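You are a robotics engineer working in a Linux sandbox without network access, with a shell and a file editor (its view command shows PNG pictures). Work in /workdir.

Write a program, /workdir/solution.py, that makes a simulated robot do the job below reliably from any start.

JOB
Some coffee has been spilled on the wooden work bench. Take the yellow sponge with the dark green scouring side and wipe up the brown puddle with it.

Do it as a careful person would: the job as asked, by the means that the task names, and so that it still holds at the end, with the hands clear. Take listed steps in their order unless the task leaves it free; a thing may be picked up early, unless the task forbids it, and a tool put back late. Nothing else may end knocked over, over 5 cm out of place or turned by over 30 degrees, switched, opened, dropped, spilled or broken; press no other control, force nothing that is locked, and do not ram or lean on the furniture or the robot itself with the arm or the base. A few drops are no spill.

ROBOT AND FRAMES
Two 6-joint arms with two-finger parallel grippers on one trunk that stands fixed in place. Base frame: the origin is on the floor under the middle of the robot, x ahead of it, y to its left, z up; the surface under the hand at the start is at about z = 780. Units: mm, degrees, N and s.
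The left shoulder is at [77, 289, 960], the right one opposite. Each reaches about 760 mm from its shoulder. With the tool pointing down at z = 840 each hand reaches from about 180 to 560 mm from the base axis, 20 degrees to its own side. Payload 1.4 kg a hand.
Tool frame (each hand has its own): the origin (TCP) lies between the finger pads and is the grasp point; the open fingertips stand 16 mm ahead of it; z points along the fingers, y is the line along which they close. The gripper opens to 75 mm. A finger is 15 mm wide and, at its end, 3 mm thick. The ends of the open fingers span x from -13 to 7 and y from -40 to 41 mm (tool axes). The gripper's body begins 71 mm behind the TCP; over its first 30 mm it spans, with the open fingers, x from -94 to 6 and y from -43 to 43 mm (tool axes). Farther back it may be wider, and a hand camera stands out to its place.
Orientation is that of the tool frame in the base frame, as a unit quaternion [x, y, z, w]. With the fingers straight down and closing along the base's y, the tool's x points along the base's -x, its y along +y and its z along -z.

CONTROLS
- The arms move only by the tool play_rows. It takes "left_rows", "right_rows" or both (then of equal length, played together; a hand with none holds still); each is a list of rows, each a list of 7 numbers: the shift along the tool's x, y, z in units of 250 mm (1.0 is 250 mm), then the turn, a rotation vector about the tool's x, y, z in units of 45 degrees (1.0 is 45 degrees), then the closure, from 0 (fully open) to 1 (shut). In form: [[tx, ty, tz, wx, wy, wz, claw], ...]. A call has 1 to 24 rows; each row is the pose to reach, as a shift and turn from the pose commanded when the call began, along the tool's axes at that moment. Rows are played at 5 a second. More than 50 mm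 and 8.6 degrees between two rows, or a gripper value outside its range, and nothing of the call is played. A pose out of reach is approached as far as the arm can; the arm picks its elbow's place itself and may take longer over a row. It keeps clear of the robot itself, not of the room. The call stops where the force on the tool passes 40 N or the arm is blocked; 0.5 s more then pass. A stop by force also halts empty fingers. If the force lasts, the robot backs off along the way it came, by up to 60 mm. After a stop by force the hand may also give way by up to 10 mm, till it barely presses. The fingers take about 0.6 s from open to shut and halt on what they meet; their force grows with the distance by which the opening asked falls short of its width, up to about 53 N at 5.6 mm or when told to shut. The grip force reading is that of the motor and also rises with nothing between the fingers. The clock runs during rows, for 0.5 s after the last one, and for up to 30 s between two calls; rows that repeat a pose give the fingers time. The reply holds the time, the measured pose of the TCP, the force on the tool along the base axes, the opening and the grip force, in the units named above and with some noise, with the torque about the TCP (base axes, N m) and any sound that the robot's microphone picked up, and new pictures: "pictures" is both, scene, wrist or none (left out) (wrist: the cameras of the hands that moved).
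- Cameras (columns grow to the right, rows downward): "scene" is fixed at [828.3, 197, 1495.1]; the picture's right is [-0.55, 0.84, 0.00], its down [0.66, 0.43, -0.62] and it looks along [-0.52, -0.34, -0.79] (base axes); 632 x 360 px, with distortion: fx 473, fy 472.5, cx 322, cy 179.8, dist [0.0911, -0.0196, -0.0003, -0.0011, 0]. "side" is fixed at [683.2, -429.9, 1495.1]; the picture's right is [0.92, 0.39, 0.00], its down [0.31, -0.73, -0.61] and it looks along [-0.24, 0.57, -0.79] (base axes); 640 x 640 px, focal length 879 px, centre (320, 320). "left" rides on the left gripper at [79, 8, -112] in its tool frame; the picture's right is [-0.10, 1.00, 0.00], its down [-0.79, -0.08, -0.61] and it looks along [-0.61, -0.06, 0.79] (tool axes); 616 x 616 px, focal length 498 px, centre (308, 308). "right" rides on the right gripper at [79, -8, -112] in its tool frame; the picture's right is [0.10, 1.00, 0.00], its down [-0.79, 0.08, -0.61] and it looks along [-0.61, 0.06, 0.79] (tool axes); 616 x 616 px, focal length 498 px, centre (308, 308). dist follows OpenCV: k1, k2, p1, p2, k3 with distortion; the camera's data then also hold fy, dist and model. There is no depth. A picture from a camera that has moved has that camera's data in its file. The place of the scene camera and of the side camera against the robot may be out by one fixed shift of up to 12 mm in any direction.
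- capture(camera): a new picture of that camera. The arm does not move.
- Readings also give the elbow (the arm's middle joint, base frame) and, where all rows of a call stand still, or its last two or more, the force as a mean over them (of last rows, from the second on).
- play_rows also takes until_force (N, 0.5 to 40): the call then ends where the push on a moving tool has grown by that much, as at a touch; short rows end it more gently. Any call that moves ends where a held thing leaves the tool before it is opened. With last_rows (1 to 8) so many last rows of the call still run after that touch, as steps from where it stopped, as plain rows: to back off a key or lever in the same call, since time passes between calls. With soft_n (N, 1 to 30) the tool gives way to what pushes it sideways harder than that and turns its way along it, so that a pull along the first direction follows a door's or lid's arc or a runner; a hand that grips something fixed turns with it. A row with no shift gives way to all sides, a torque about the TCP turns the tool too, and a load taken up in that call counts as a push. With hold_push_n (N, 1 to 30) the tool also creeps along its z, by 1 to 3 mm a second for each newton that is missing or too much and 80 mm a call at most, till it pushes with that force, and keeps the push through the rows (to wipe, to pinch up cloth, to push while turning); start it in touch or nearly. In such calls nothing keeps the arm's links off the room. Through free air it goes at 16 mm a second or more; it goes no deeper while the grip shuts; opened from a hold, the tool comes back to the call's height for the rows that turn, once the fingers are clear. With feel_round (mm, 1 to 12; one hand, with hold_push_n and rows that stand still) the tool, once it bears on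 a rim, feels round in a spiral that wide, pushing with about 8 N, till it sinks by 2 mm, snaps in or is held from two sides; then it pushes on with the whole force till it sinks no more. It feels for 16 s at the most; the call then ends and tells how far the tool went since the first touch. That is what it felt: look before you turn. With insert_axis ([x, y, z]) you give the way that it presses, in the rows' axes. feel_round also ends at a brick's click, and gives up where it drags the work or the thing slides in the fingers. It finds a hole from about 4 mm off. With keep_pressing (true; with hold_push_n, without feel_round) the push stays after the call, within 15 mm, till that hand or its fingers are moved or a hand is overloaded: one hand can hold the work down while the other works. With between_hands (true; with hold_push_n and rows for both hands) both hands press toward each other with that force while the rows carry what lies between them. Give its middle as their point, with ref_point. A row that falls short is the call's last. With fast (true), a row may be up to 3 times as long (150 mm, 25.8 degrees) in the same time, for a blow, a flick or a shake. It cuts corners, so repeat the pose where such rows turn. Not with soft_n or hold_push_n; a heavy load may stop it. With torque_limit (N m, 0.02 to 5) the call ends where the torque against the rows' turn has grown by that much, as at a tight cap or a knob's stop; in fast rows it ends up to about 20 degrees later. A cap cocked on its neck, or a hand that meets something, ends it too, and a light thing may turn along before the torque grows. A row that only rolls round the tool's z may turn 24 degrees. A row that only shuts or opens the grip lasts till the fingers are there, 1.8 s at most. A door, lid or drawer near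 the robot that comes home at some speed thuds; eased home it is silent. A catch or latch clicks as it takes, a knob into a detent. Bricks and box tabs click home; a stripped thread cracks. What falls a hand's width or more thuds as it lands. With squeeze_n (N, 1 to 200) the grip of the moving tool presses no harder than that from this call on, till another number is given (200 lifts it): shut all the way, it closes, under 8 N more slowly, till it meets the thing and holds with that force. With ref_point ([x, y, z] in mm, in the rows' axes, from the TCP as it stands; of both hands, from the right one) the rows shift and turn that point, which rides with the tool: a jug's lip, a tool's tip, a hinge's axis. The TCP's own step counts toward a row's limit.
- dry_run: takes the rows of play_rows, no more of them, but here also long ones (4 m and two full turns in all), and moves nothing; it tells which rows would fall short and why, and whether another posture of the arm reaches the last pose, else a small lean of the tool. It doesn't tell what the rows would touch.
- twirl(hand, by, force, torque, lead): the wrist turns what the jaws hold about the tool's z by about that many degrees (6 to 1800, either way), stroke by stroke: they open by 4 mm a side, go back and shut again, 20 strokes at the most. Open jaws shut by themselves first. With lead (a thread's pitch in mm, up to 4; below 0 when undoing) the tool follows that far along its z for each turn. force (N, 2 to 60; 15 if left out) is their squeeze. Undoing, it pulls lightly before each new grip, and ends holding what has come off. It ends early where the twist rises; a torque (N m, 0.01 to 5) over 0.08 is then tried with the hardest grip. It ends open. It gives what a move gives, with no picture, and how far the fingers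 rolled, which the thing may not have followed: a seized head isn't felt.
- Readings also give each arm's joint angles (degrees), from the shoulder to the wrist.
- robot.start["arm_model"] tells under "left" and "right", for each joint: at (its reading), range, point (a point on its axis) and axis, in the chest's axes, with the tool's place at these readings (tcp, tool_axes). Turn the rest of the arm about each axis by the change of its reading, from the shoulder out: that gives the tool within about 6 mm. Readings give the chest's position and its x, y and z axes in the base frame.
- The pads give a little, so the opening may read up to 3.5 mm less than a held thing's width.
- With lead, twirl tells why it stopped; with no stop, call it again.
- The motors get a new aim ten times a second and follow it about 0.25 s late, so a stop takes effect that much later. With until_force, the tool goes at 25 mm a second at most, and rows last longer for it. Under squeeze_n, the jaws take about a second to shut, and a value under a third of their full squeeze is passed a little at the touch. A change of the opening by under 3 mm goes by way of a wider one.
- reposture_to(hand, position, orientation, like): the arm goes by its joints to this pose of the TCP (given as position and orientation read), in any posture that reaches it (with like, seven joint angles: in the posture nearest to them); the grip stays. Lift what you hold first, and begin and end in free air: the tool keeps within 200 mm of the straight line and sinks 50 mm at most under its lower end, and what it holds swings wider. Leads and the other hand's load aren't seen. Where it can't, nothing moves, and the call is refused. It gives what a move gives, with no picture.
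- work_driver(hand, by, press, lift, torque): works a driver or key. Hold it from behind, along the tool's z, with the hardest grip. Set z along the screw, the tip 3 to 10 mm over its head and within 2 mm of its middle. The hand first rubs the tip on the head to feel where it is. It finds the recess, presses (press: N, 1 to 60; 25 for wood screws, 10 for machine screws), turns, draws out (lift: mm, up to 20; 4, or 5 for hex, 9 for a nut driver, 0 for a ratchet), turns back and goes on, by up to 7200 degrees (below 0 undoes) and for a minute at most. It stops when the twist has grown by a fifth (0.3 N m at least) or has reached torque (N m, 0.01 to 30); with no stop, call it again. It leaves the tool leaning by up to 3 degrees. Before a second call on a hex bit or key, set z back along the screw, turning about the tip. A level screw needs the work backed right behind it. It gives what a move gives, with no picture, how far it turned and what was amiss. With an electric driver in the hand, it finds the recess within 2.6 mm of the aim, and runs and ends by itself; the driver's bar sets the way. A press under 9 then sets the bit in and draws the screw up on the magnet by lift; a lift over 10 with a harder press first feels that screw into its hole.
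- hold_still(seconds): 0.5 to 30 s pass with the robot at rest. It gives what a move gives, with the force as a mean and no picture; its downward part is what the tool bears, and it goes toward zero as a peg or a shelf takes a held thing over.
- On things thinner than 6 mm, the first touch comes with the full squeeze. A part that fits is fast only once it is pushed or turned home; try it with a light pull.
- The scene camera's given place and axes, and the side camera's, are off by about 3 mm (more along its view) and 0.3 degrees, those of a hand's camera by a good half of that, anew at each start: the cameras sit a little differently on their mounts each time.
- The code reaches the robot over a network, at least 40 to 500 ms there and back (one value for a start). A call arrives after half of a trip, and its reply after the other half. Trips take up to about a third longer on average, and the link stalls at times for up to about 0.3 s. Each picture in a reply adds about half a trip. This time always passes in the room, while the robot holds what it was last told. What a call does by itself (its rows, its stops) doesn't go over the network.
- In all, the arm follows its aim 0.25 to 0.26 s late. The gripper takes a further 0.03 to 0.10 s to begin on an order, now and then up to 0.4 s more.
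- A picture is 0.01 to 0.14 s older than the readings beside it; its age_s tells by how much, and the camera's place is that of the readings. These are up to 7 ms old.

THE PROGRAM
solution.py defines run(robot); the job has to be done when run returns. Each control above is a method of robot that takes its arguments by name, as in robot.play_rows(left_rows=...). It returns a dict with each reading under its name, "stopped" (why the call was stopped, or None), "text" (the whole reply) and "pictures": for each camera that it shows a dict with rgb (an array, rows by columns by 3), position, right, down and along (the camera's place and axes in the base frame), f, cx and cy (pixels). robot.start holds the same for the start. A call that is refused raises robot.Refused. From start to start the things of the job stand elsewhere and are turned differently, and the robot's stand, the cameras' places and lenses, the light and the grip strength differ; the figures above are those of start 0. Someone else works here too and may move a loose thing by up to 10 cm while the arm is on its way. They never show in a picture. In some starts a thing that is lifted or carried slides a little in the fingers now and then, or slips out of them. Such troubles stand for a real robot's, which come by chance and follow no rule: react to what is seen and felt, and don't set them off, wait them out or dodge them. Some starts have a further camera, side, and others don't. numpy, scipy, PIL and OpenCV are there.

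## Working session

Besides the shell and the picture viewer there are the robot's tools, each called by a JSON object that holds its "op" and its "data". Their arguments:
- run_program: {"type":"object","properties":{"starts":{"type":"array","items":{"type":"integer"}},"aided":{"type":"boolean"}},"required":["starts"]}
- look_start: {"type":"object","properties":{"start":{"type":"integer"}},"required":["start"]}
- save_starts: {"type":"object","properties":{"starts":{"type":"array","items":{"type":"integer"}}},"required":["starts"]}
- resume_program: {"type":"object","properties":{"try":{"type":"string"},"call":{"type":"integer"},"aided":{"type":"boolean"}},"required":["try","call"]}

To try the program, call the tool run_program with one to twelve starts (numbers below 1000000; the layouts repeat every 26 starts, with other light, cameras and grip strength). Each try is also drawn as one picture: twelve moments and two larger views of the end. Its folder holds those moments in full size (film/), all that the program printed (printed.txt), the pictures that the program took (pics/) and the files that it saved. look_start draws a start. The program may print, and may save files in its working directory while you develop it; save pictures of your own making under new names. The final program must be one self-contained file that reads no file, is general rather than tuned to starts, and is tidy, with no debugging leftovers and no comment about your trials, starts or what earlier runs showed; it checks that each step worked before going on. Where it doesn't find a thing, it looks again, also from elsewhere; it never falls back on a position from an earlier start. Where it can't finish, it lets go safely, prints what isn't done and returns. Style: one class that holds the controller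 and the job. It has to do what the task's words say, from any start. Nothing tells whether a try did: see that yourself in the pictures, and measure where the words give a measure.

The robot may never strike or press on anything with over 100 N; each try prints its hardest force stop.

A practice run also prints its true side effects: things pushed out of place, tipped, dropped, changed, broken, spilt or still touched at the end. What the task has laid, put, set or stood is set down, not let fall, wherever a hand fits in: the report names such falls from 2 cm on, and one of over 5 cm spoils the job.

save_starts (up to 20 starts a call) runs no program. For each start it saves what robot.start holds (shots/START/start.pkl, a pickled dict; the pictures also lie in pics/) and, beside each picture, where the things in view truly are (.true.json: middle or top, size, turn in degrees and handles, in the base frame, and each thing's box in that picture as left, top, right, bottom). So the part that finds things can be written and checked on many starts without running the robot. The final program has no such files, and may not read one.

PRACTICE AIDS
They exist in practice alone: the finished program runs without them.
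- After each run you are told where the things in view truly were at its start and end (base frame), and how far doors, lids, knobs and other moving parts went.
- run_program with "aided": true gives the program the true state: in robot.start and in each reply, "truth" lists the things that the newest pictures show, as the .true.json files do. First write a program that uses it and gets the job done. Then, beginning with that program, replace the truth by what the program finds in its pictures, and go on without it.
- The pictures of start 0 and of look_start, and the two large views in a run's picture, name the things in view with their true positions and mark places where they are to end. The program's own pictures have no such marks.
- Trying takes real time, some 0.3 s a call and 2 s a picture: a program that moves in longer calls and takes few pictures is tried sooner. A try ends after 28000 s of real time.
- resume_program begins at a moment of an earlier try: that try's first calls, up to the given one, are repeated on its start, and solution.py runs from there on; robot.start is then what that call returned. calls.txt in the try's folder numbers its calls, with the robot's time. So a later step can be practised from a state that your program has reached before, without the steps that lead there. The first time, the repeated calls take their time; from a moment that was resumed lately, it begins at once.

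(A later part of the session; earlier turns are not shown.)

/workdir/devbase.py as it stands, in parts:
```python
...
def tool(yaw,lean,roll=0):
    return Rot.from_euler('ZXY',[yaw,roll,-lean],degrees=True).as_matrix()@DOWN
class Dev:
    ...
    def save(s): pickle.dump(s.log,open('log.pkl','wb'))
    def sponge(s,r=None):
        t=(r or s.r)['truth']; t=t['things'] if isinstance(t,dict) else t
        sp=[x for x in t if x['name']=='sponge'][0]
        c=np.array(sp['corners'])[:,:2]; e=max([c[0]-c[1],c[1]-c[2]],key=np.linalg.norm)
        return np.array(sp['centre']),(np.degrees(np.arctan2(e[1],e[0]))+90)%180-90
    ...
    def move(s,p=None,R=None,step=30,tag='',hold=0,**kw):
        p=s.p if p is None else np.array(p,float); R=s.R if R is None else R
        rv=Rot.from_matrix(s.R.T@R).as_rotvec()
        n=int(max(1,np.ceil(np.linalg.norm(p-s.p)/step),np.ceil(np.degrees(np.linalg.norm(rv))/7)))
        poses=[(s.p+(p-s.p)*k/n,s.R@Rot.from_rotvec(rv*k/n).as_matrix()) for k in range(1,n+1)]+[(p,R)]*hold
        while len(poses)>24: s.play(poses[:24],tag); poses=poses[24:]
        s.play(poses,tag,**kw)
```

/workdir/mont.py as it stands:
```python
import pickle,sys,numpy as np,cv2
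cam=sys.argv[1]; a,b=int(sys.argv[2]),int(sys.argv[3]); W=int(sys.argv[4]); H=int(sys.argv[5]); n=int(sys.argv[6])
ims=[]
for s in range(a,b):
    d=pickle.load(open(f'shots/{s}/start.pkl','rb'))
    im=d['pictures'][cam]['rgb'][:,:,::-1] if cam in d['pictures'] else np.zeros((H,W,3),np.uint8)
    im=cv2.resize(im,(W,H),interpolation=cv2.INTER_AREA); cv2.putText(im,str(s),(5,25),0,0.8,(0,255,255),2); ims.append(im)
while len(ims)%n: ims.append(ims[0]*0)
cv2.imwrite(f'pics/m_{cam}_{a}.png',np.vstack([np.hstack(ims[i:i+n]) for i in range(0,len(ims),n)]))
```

{"op": "run_program", "data": {"starts": [16], "aided": true}}

```text
start 16: the program ran to its end; ended at 32 s after 21 calls; force stops 0; side effects: sponge is still touched; picture: runs/003_start16/film.png
truly, at the start (base frame, mm): sponge middle [579.0, -45.0, 796.0]; build plate middle [531.0, 200.0, 783.0], turned -90.0 degrees; sanding block middle [525.0, -155.0, 795.0], turned -28.0 degrees; printed cover middle [550.0, -280.0, 787.0], turned -98.0 degrees; resin gimbal plate middle [427.0, 420.0, 790.0], turned -70.0 degrees; printed bracket middle [525.0, -405.0, 793.0], turned -75.0 degrees; box of nitrile gloves middle [557.0, 430.0, 813.0], turned -90.0 degrees; bench scale tare button middle [721.0, 35.0, 799.0], slid to -0.0 (shut 0.0, open 2.0)
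truly, at the end (base frame, mm): sponge middle [303.0, -133.0, 876.0]; sanding block middle [525.0, -155.0, 795.0], turned -28.0 degrees; build plate middle [531.0, 200.0, 783.0], turned -90.0 degrees; printed cover middle [550.0, -280.0, 787.0], turned -98.0 degrees; resin gimbal plate middle [427.0, 420.0, 790.0], turned -70.0 degrees; printed bracket middle [525.0, -405.0, 793.0], turned -75.0 degrees; box of nitrile gloves middle [557.0, 430.0, 813.0], turned -90.0 degrees; bench scale tare button middle [721.0, 35.0, 799.0], slid to -0.0 (shut 0.0, open 2.0)
truly, parts that move: bench scale tare button slides from 0 (shut) to 2 (open) mm: -0 at the start, -0 to -0 on the way, -0 at the end; charger start button slides from 0 (shut) to 2 (open) mm: -0 at the start, -0 to -0 on the way, -0 at the end; charger mode dial turns from 0 (shut) to 180 (open) degrees: 0 at the start, 0 to 0 on the way, 0 at the end
2.0] gap 0.3 39.0 None
{'name': 'sponge', 'centre': [401.0, -58.0, 801.0], 'corners': [[448.0, -28.0, 794.0], [359.0, -23.0, 795.0], [355.0, -87.0, 808.0], [444.0, -92.0, 808.0]], 'top_z': 823.0}
10 press t 21.0 cmd [408.  -45.  817.1] err [2.1 2.8 6.5] [ 0.8 -0.5  0.3] F [0.6, -1.1, 1.6] gap 0.3 39.6 None
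{'name': 'sponge', 'centre': [402.0, -57.0, 799.0], 'corners': [[449.0, -29.0, 790.0], [360.0, -22.0, 791.0], [355.0, -85.0, 808.0], [445.0, -92.0, 808.0]], 'top_z': 820.0}
11 press t 22.3 cmd [408.  -45.  812.1] err [2.7 3.7 7.6] [ 0.9 -0.6  0.3] F [1.5, 0.2, 2.2] gap 0.3 38.8 None
{'name': 'sponge', 'centre': [403.0, -57.0, 797.0], 'corners': [[449.0, -30.0, 786.0], [361.0, -22.0, 787.0], [355.0, -84.0, 809.0], [445.0, -91.0, 809.0]], 'top_z': 816.0}
12 press t 23.6 cmd [408.  -45.  807.1] err [3.1 4.7 9.5] [ 1.3 -0.9  0.4] F [0.4, 0.8, 1.9] gap 0.3 39.0 None
{'name': 'sponge', 'centre': [403.0, -57.0, 796.0], 'corners': [[450.0, -30.0, 784.0], [361.0, -22.0, 784.0], [355.0, -82.0, 784.0], [445.0, -90.0, 783.0]], 'top_z': 813.0}
13 press t 24.9 cmd [408.  -45.  802.1] err [ 4.5  5.9 12.4] [ 1.5 -1.3  0.3] F [0.0, -0.2, 3.5] gap 0.3 39.6 None
{'name': 'sponge', 'centre': [403.0, -56.0, 797.0], 'corners': [[450.0, -30.0, 797.0], [361.0, -21.0, 784.0], [355.0, -81.0, 786.0], [445.0, -90.0, 784.0]], 'top_z': 815.0}
14 press t 26.3 cmd [408.  -45.  797.1] err [ 5.7  7.  15.3] [ 1.8 -1.7  0.3] F [-0.9, 0.8, 5.4] gap 0.2 39.4 None
{'name': 'sponge', 'centre': [404.0, -55.0, 797.0], 'corners': [[451.0, -29.0, 807.0], [362.0, -21.0, 785.0], [355.0, -80.0, 790.0], [445.0, -90.0, 786.0]], 'top_z': 818.0}
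15 press t 27.6 cmd [408.  -45.  792.1] err [ 7.2  8.2 17.2] [ 2.  -2.1  0.3] F [-1.9, -0.6, 6.4] gap 0.2 39.0 None
{'name': 'sponge', 'centre': [405.0, -53.0, 799.0], 'corners': [[452.0, -28.0, 806.0], [367.0, -16.0, 811.0], [355.0, -79.0, 796.0], [445.0, -90.0, 788.0]], 'top_z': 822.0}
16 press t 28.9 cmd [408.  -45.  787.1] err [ 8.6  9.6 19.4] [ 2.4 -2.4  0.3] F [-1.3, -0.5, 7.6] gap 0.2 39.2 None
{'name': 'sponge', 'centre': [406.0, -52.0, 800.0], 'corners': [[453.0, -27.0, 805.0], [369.0, -13.0, 811.0], [356.0, -77.0, 801.0], [445.0, -90.0, 790.0]], 'top_z': 826.0}
17 up t 30.0 cmd [408.  -45.  847.1] err [ -6.2  -2.9 -10.9] [-0.7  1.1  0.3] F [1.8, -0.9, -3.6] gap 0.3 38.9 None
18 away t 31.8 cmd [ 308.  -125.   907.1] err [ 3.5  3.3 -1.4] [0.4 0.  0.4] F [4.4, 3.1, -0.3] gap 0.3 39.3 None
dict_keys(['stopped', 'text', 'taken', 'truth', 'pictures']) taken
```

```bash
cd /workdir; ls runs/003_start16 runs/003_start16/*/ | head -100; head -c 7000 runs/003_start16/printed.txt; cat runs/003_start16/calls.txt | cut -c1-200
```

```text
runs/003_start16:
calls.txt
film
film.png
log.pkl
pics
printed.txt
solution.py

runs/003_start16/film/:
00_0s.png
01_4s.png
02_7s.png
03_13s.png
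04_17s.png
05_20s.png
06_22s.png
07_25s.png
08_28s.png
09_29s.png
10_32s.png
11_32s.png

runs/003_start16/pics/:
000_left.json
000_left.png
000_right.json
000_right.png
000_scene.json
000_scene.png
000_side.json
000_side.png
003_right.json
003_right.png
003_scene.json
003_scene.png
004_right.json
004_right.png
004_scene.json
004_scene.png
005_right.json
005_right.png
005_scene.json
005_scene.png
006_right.json
006_right.png
006_scene.json
006_scene.png
007_right.json
007_right.png
007_scene.json
007_scene.png
008_right.json
008_right.png
008_scene.json
008_scene.png
009_right.json
009_right.png
009_scene.json
009_scene.png
010_scene.json
010_scene.png
011_scene.json
011_scene.png
012_scene.json
012_scene.png
013_scene.json
013_scene.png
014_scene.json
014_scene.png
015_scene.json
015_scene.png
016_scene.json
016_scene.png
017_scene.json
017_scene.png
018_scene.json
018_scene.png
019_right.json
019_right.png
019_scene.json
019_scene.png
020_right.json
020_right.png
020_scene.json
020_scene.png
021_scene.json
021_scene.png
0 start t 0.0 cmd [ 297.5 -147.5 1025.4] err [0. 0. 0.] [0. 0. 0.] F [-0.2, 0.2, -0.7] gap 74.9 0.1 None
[{'name': 'sponge', 'centre': [579.0, -45.0, 796.0], 'corners': [[624.0, -75.0, 783.0], [624.0, -16.0, 783.0], [534.0, -15.0, 809.0], [534.0, -75.0, 783.0]], 'top_z': 812.0}, {'name': 'build plate', 'centre': [531.0, 200.0, 783.0], 'size': [224.0, 247.0, 6.0], 'yaw': -90.0, 'tilt': 0, 'foot_top_z': [780.0, 786.0]}, {'name': 'sanding block', 'centre': [525.0, -155.0, 795.0], 'size': [110.0, 62.0, 30.0], 'yaw': -28.0, 'tilt': 0, 'foot_top_z': [780.0, 810.0]}, {'name': 'printed cover', 'centre': [550.0, -280.0, 787.0], 'size': [100.0, 70.0, 14.0], 'yaw': -98.0, 'tilt': 0, 'foot_top_z': [780.0, 794.0]}, {'name': 'resin gimbal plate', 'centre': [427.0, 420.0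, 790.0], 'size': [54.0, 40.0, 20.0], 'yaw': -70.0, 'tilt': 0, 'foot_top_z': [780.0, 800.0]}, {'name': 'printed bracket', 'centre': [525.0, -405.0, 793.0], 'size': [50.0, 36.0, 26.0], 'yaw': -75.0, 'tilt': 0, 'foot_top_z': [780.0, 806.0]}, {'name': 'box of nitrile gloves', 'centre': [557.0, 430.0, 813.0], 'size': [215.0, 122.0, 66.0], 'yaw': -90.0, 'tilt': 0, 'foot_top_z': [780.0, 846.0]}, {'name': 'bench scale tare button', 'centre': [721.0, 35.0, 799.0], 'handles': [[721.0, 35.0, 801.0]], 'moves': 'slides', 'axis': [0.0, 0.0, -1.0], 'now': -0.0, 'shut_open': [0.0, 2.0]}] ['Refused', '__class__', '__delattr__', '__dict__', '__dir__', '__doc__', '__eq__', '__firstlineno__', '__format__', '__ge__', '__getattr__', '__getattribute__', '__getstate__', '__gt__', '__hash__', '__init__', '__init_subclass__', '__le__', '__lt__', '__module__', '__ne__', '__new__', '__reduce__', '__reduce_ex__', '__repr__', '__setattr__', '__sizeof__', '__static_attributes__', '__str__', '__subclasshook__', '__weakref__', '_answer', '_n', 'start']
{'stopped': None, 'text': 'every row is in reach', 'every row is in reach': '', 'truth': [{'name': 'sponge', 'centre': [579.0, -45.0, 796.0], 'corners': [[624.0, -75.0, 783.0], [624.0, -16.0, 783.0], [534.0, -15.0, 809.0], [534.0, -75.0, 783.0]], 'top_z': 812.0}, {'name': 'build plate', 'centre': [531.0, 200.0, 783.0], 'size': [224.0, 247.0, 6.0], 'yaw': -90.0, 'tilt': 0, 'foot_top_z': [780.0, 786.0]}, {'name': 'sanding block', 'centre': [525.0, -155.0, 795.0], 'size': [110.0, 62.0, 30.0], 'yaw': -28.0, 'tilt': 0, 'foot_top_z': [780.0, 810.0]}, {'name': 'printed cover', 'centre': [550.0, -280.0, 787.0], 'size': [100.0, 70.0, 14.0], 'yaw': -98.0, 'tilt': 0, 'foot_top_z': [780.0, 794.0]}, {'name': 'resin gimbal plate', 'centre': [427.0, 420.0, 790.0], 'size':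 [54.0, 40.0, 20.0], 'yaw': -70.0, 'tilt': 0, 'foot_top_z': [780.0, 800.0]}, {'name': 'printed bracket', 'centre': [525.0, -405.0, 793.0], 'size': [50.0, 36.0, 26.0], 'yaw': -75.0, 'tilt': 0, 'foot_top_z': [780.0, 806.0]}, {'name': 'box of nitrile gloves', 'centre': [557.0, 430.0, 813.0], 'size': [215.0, 122.0, 66.0], 'yaw': -90.0, 'tilt': 0, 'foot_top_z': [780.0, 846.0]}, {'name': 'bench scale tare button', 'centre': [721.0, 35.0, 799.0], 'handles': [[721.0, 35.0, 801.0]], 'moves': 'slides', 'axis': [0.0, 0.0, -1.0], 'now': -0.0, 'shut_open': [0.0, 2.0]}], 'pictures': {}}
{'stopped': None, 'text': 'right hand would fall short: row 1 (row 1: joint 4 at its end (1 is at the shoulder); short by 480.0 mm and 0.0 degrees; no clear posture reaches the last pose from here)', 'right hand would fall short': 'row 1 (row 1: joint 4 at its end (1 is at the shoulder); short by 480.0 mm and 0.0 degrees; no clear posture reaches the last pose from here)', 'truth': [{'name': 'sponge', 'centre': [579.0, -45.0, 796.0], 'corners': [[624.0, -75.0, 783.0], [624.0, -16.0, 783.0], [534.0, -15.0, 809.0], [534.0, -75.0, 783.0]], 'top_z': 812.0}, {'name': 'build plate', 'centre': [531.0, 200.0, 783.0], 'size': [224.0, 247.0, 6.0], 'yaw': -90.0, 'tilt': 0, 'foot_top_z': [780.0, 786.0]}, {'name': 'sanding block', 'centre': [525.0, -155.0, 795.0], 'size': [110.0, 62.0, 30.0], 'yaw': -28.0, 'tilt': 0, 'foot_top_z': [780.0, 810.0]}, {'name': 'printed cover', 'centre': [550.0, -280.0, 787.0], 'size': [100.0, 70.0, 14.0], 'yaw': -98.0, 'tilt': 0, 'foot_top_z': [780.0, 794.0]}, {'name': 'resin gimbal plate', 'centre': [427.0, 420.0, 790.0], 'size': [54.0, 40.0, 20.0], 'yaw': -70.0, 'tilt': 0, 'foot_top_z': [780.0, 800.0]}, {'name': 'printed bracket', 'centre': [525.0, -405.0, 793.0], 'size': [50.0, 36.0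, 26.0], 'yaw': -75.0, 'tilt': 0, 'foot_top_z': [780.0, 806.0]}, {'name': 'box of nitrile gloves', 'centre': [557.0, 430.0, 813.0], 'size': [215.0, 122.0, 66.0], 'yaw': -90.0, 'tilt': 0, 'foot_top_z': [780.0, 846.0]}, {'name': 'bench scale tare button', 'centre': [721.0, 35.0, 799.0], 'handles': [[721.0, 35.0, 801.0]], 'moves': 'slides', 'axis': [0.0, 0.0, -1.0], 'now': -0.0, 'shut_open': [0.0, 2.0]}], 'pictures': {}}
1 far t 2.9 cmd [519. -45. 900.] err [-4.9 -2.7  0.5] [ 0.2  0.6 -0.3] F [-10.8, -6.6, -2.3] gap 74.9 0.1 None
2 hover t 4.3 cmd [559. -45. 850.] err [-3.8 -0.4  2.1] [-0.3  0.   0.1] F [-8.1, -4.5, 0.4] gap 74.9 0.0 None
3 hover t 5.3 cmd [579. -45. 840.] err [-0.1  2.6  3.9] [ 0.  -0.6  0.1] F [-9.3, -4.0, 0.0] gap 74.9 0.1 None
4 down t 6.9 cmd [579.1 -47.6 802.1] err [ 5.3  3.  13.9] [ 0.5 -1.7 -0.2] F [1.5, 1.4, 3.4] gap 74.9 0.0 None
5 shut t 13.1 cmd [579.1 -47.6 802.1] err [ 8.1  8.7 14.2] [ 1.7 -2.3  0.2] F [-2.7, -0.4, 2.1] gap 0.3 39.0 None
time: 13.1
left_position: [313.1, 111.9, 969.2]
left_orientation: [0.003, 1.0, -0.005, 0.0]
left_force: [0.1, -0.2, 0.1]
left_mean force: [-0.04, 0.11, -0.05]
left_torque: [0.0, -0.01, 0.02]
left_finger_gap: 74.8
left_grip_force: 0.1
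left_joint angles: [32.1, 17.2, 0.0, 87.2, 75.3, 89.5, 31.9]
left_elbow: [142.1, 250.7, 1212.7]
right_position: [587.2, -38.9, 816.3]
right_orientation: [0.008, 0.953, 0.013, 0.303]
right_force: [-2.7, -0.4, 2.1]
right_mean force: [-2.11, -0.9, 2.76]
right_torque: [-0.07, 0.02, 0.01]
right_finger_gap: 0.3
right_grip_force: 39.0
right_joint angles: [28.8, 59.4, 0.0, 56.9, 31.4, 105.2, 25.3]
right_elbow: [275.4, -181.5, 1095.6]
right joints allow a turn about the tool's z of: [90.0, -140.0]
chest position: [0.1, 0.2, 960.1]
chest axes: [[1.0, 0.0, 0.0], [0.0, 1.0, 0.0], [0.0, 0.0, 1.0]]
[{'name': 'sponge', 'centre': [580.0, -54.0, 796.0], 'corners': [[626.0, -24.0, 785.0], [537.0, -21.0, 785.0], [534.0, -82.0, 809.0], [624.0, -85.0, 783.0]], 'top_z': 813.0}, {'name': 'sanding block', 'centre': [525.0, -155.0, 795.0], 'size': [110.0, 62.0, 30.0], 'yaw': -28.0, 'tilt': 0, 'foot_top_z': [780.0, 810.0]}, {'name': 'bench scale tare button', 'centre': [721.0, 35.0, 799.0], 'handles': [[721.0, 35.0, 801.0]], 'moves': 'slides', 'axis': [0.0, 0.0, -1.0], 'now': -0.0, 'shut_open': [0.0, 2.0]}, {'name': 'build plate', 'centre': [531.0, 200.0, 783.0], 'size': [224.0, 247.0, 6.0], 'yaw': -90.0, 'tilt': 0, 'foot_top_z': [780.0, 786.0]}, {'name': 'printed cover', 'centre': [550.0, -280.0, 787.0], 'size': [100.0, 70.0, 14.0], 'yaw': -98.0, 'tilt': 0, 'foot_top_z': [780.0, 794.0]}, {'name': 'bench scale', 'cent1 0.1 s dry_run
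2 0.2 s dry_run
3 2.9 s play_rows
4 4.3 s play_rows
5 5.3 s play_rows
6 6.9 s play_rows
7 13.1 s play_rows
8 14.6 s play_rows
9 17.0 s play_rows
10 18.4 s play_rows
11 19.7 s play_rows
12 21.0 s play_rows
13 22.3 s play_rows
14 23.6 s play_rows
15 24.9 s play_rows
16 26.3 s play_rows
17 27.6 s play_rows
18 28.9 s play_rows
19 30.0 s play_rows
20 31.8 s play_rows
21 32.0 s capture
```

View /workdir/runs/003_start16/film.png

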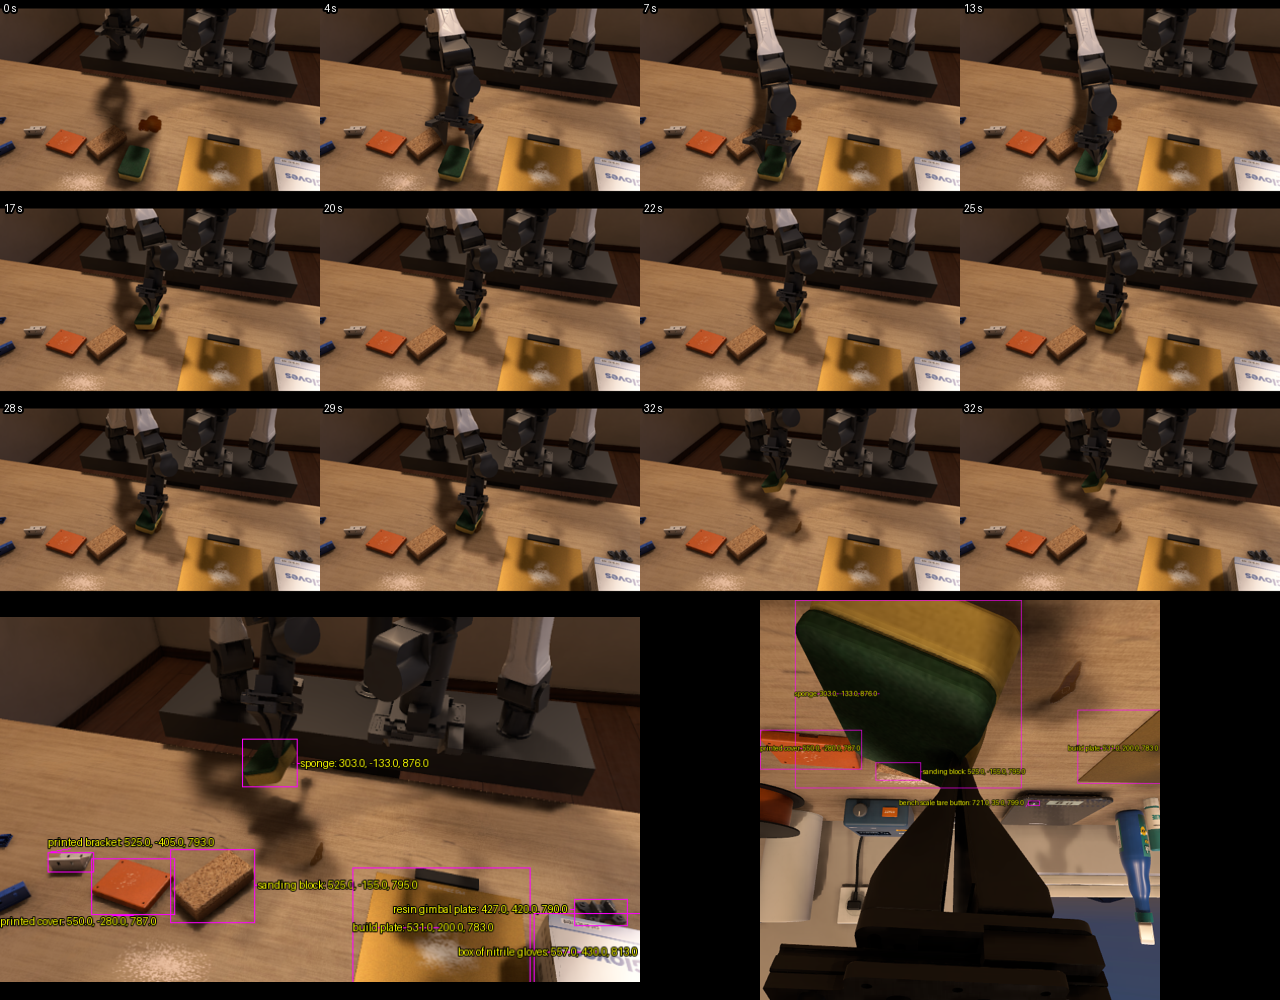

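```bash
cd /workdir; cat > tile.py <<'E'
import sys,cv2,numpy as np,os
out,n,W=sys.argv[1],int(sys.argv[2]),int(sys.argv[3])
ims=[]
for f in sys.argv[4:]:
    im=cv2.imread(f); im=cv2.resize(im,(W,int(im.shape[0]*W/im.shape[1])),interpolation=cv2.INTER_AREA)
    cv2.putText(im,f.split('/')[1][-9:]+' '+os.path.basename(f)[:-4],(5,18),0,0.55,(0,255,255),2); ims.append(im)
rows=[]
for i in range(0,len(ims),n):
    r=ims[i:i+n]; H=max(x.shape[0] for x in r)
    r=[np.pad(x,((0,H-x.shape[0]),(0,0),(0,0))) for x in r]
    while len(r)<n: r.append(r[0]*0)
    rows.append(np.hstack(r))
cv2.imwrite(out,np.vstack(rows))
E
python3 tile.py pics/t.png 3 520 runs/003_start16/pics/00[345678]_right.png
```

```text
(no output)
```

View /workdir/pics/t.png

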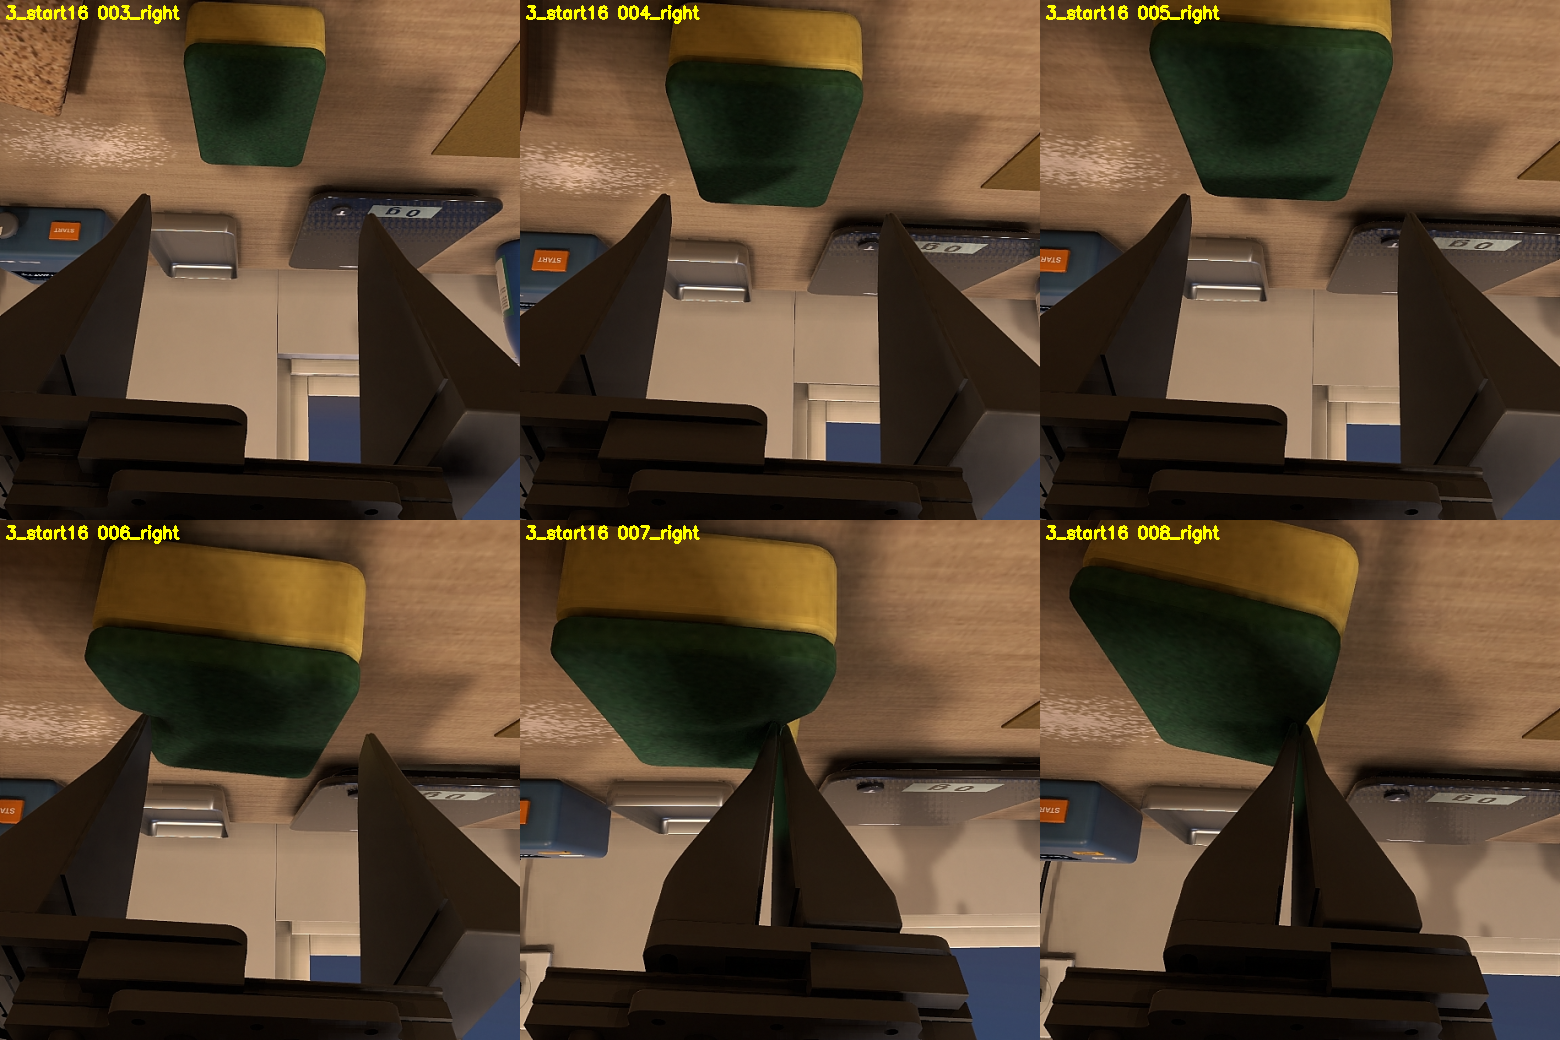

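```bash
cd /workdir; python3 - <<'E'
import pickle,json,numpy as np,cv2
ims=[]
for s,c in [(0,'side'),(5,'side'),(8,'side'),(13,'side'),(19,'scene'),(20,'scene'),(14,'scene'),(12,'scene'),(16,'side'),(11,'side'),(35,'scene'),(31,'scene')]:
    d=pickle.load(open(f'shots/{s}/start.pkl','rb'))
    b=[t for t in json.load(open(f'shots/{s}/pics/000_{c}.true.json'))['things'] if t['name']=='sponge'][0]['box']
    cx,cy=(b[0]+b[2])//2,(b[1]+b[3])//2; r=int(max(b[2]-b[0],b[3]-b[1])*.65)
    im=cv2.getRectSubPix(d['pictures'][c]['rgb'],(2*r,2*r),(cx,cy))
    ims.append(cv2.resize(im[:,:,::-1],(380,380),interpolation=cv2.INTER_CUBIC))
cv2.imwrite('pics/t.png',np.vstack([np.hstack(ims[i:i+4]) for i in range(0,12,4)]))
E
python3 mont.py left 0 20 308 308 5
```

```text
(no output)
```

View /workdir/pics/t.png

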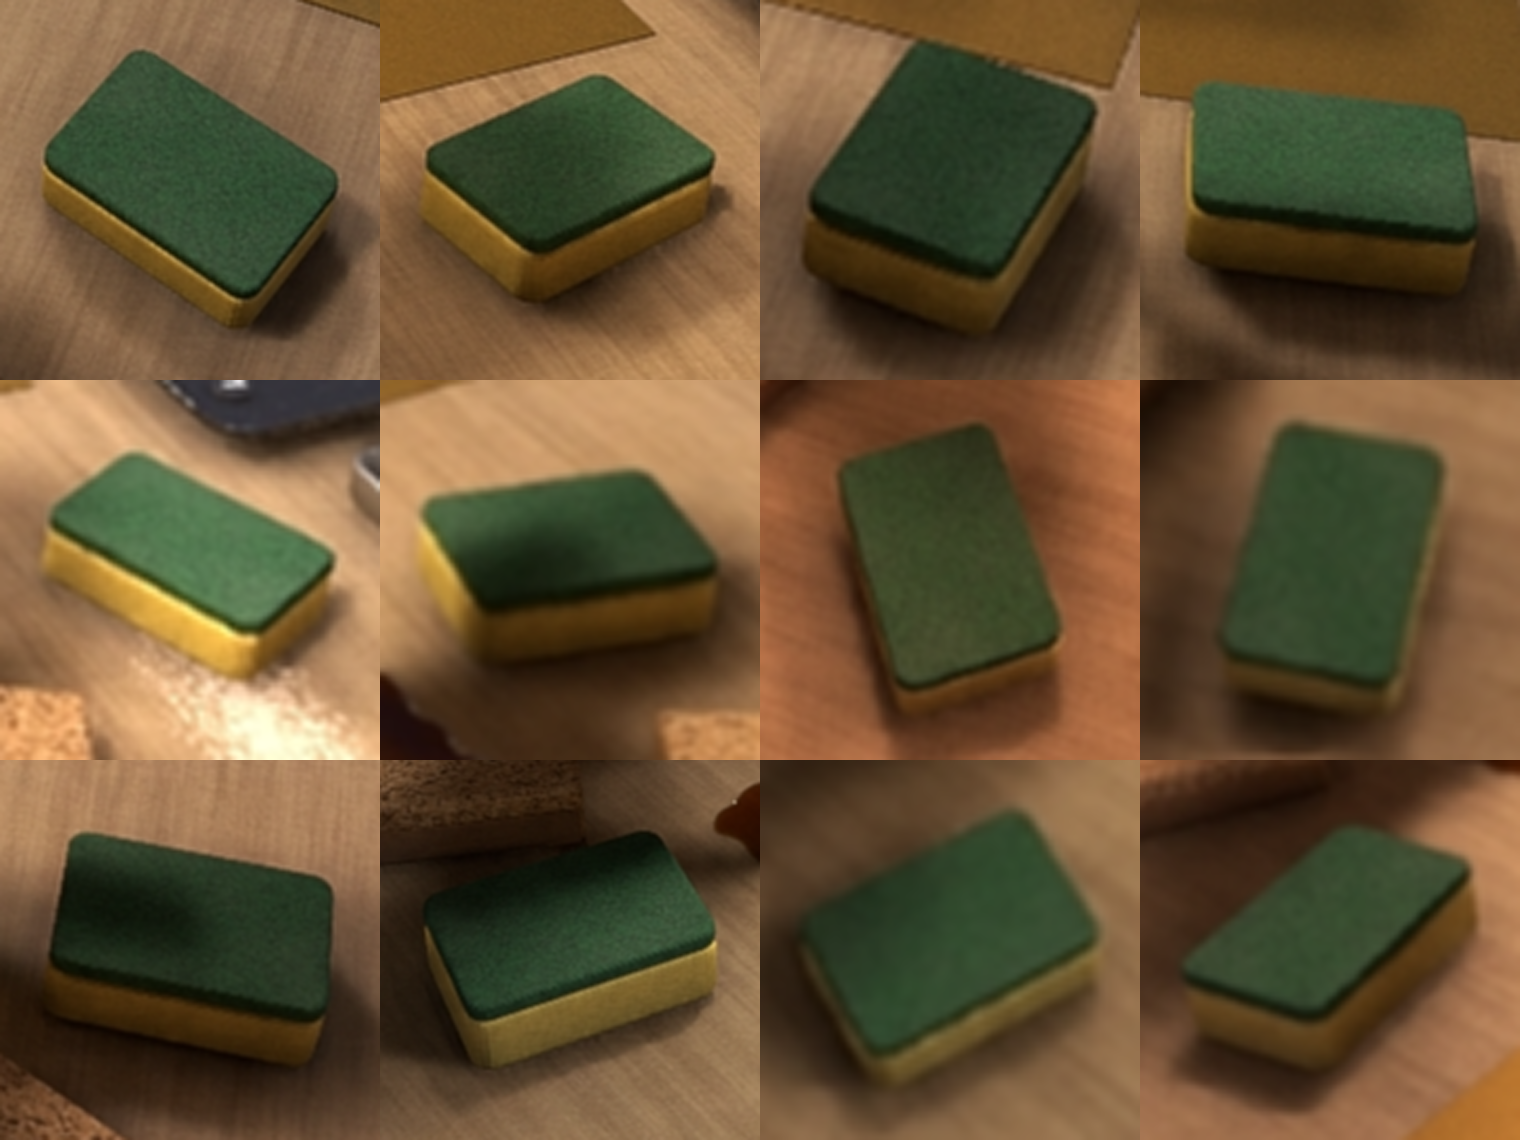

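View /workdir/pics/m_left_0.png

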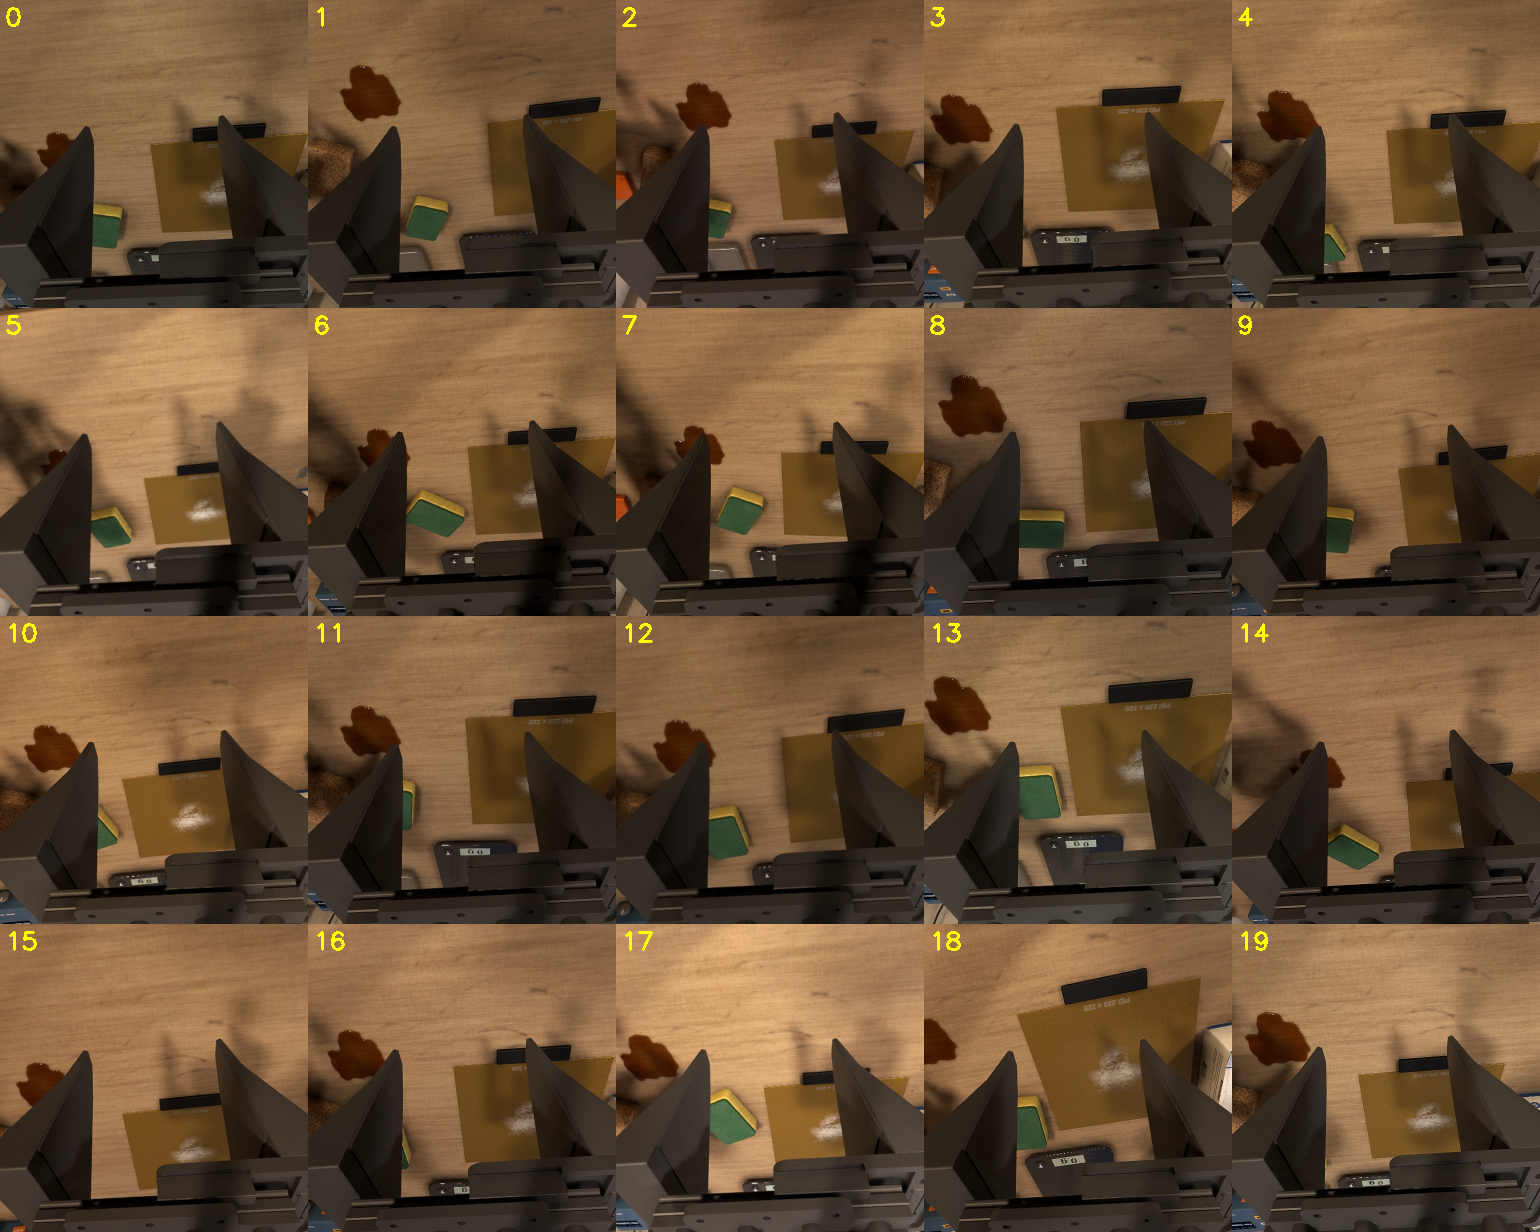

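```bash
cd /workdir; cat devbase.py - > solution.py <<'E'
def run(robot):
    d=Dev(robot,'right')
    c,yaw=d.sponge()
    if c[1]>0: d=Dev(robot,'left')
    try:
        R=tool(yaw,33)
        d.move([c[0]-120,c[1],900],R,tag='far',pictures='both')
        d.move([c[0]-80,c[1],870],R,tag='far',pictures='wrist')
        d.move([c[0]-30,c[1],850],R,tag='hover',pictures='wrist')
        rng=np.random.default_rng(1)
        for k in range(10):
            d.move(np.array([c[0]-30,c[1],850])+rng.uniform(-12,12,3),R,tag='hover',pictures='wrist')
            if k%3==0: d.move(hold=3,tag='still')
        for k in range(8):
            d.move(np.array([c[0]-100,c[1],860])+rng.uniform(-20,20,3),tool(yaw+rng.uniform(-20,20),rng.uniform(20,40),rng.uniform(-15,15)),tag='turn',pictures='wrist')
        for x in (450,400,350,300):
            d.move([x,c[1],860],R,tag='back',pictures='wrist')
        for k in range(12):
            d.move(d.p+[2,0,0],R,tag='creep')
        for k in range(12):
            d.move(d.p+[0,2,0],R,tag='creep')
        for k in range(12):
            d.move(d.p+[0,-2,0],R,tag='creep')
    finally: d.save()
E
```

```text
(no output)
```

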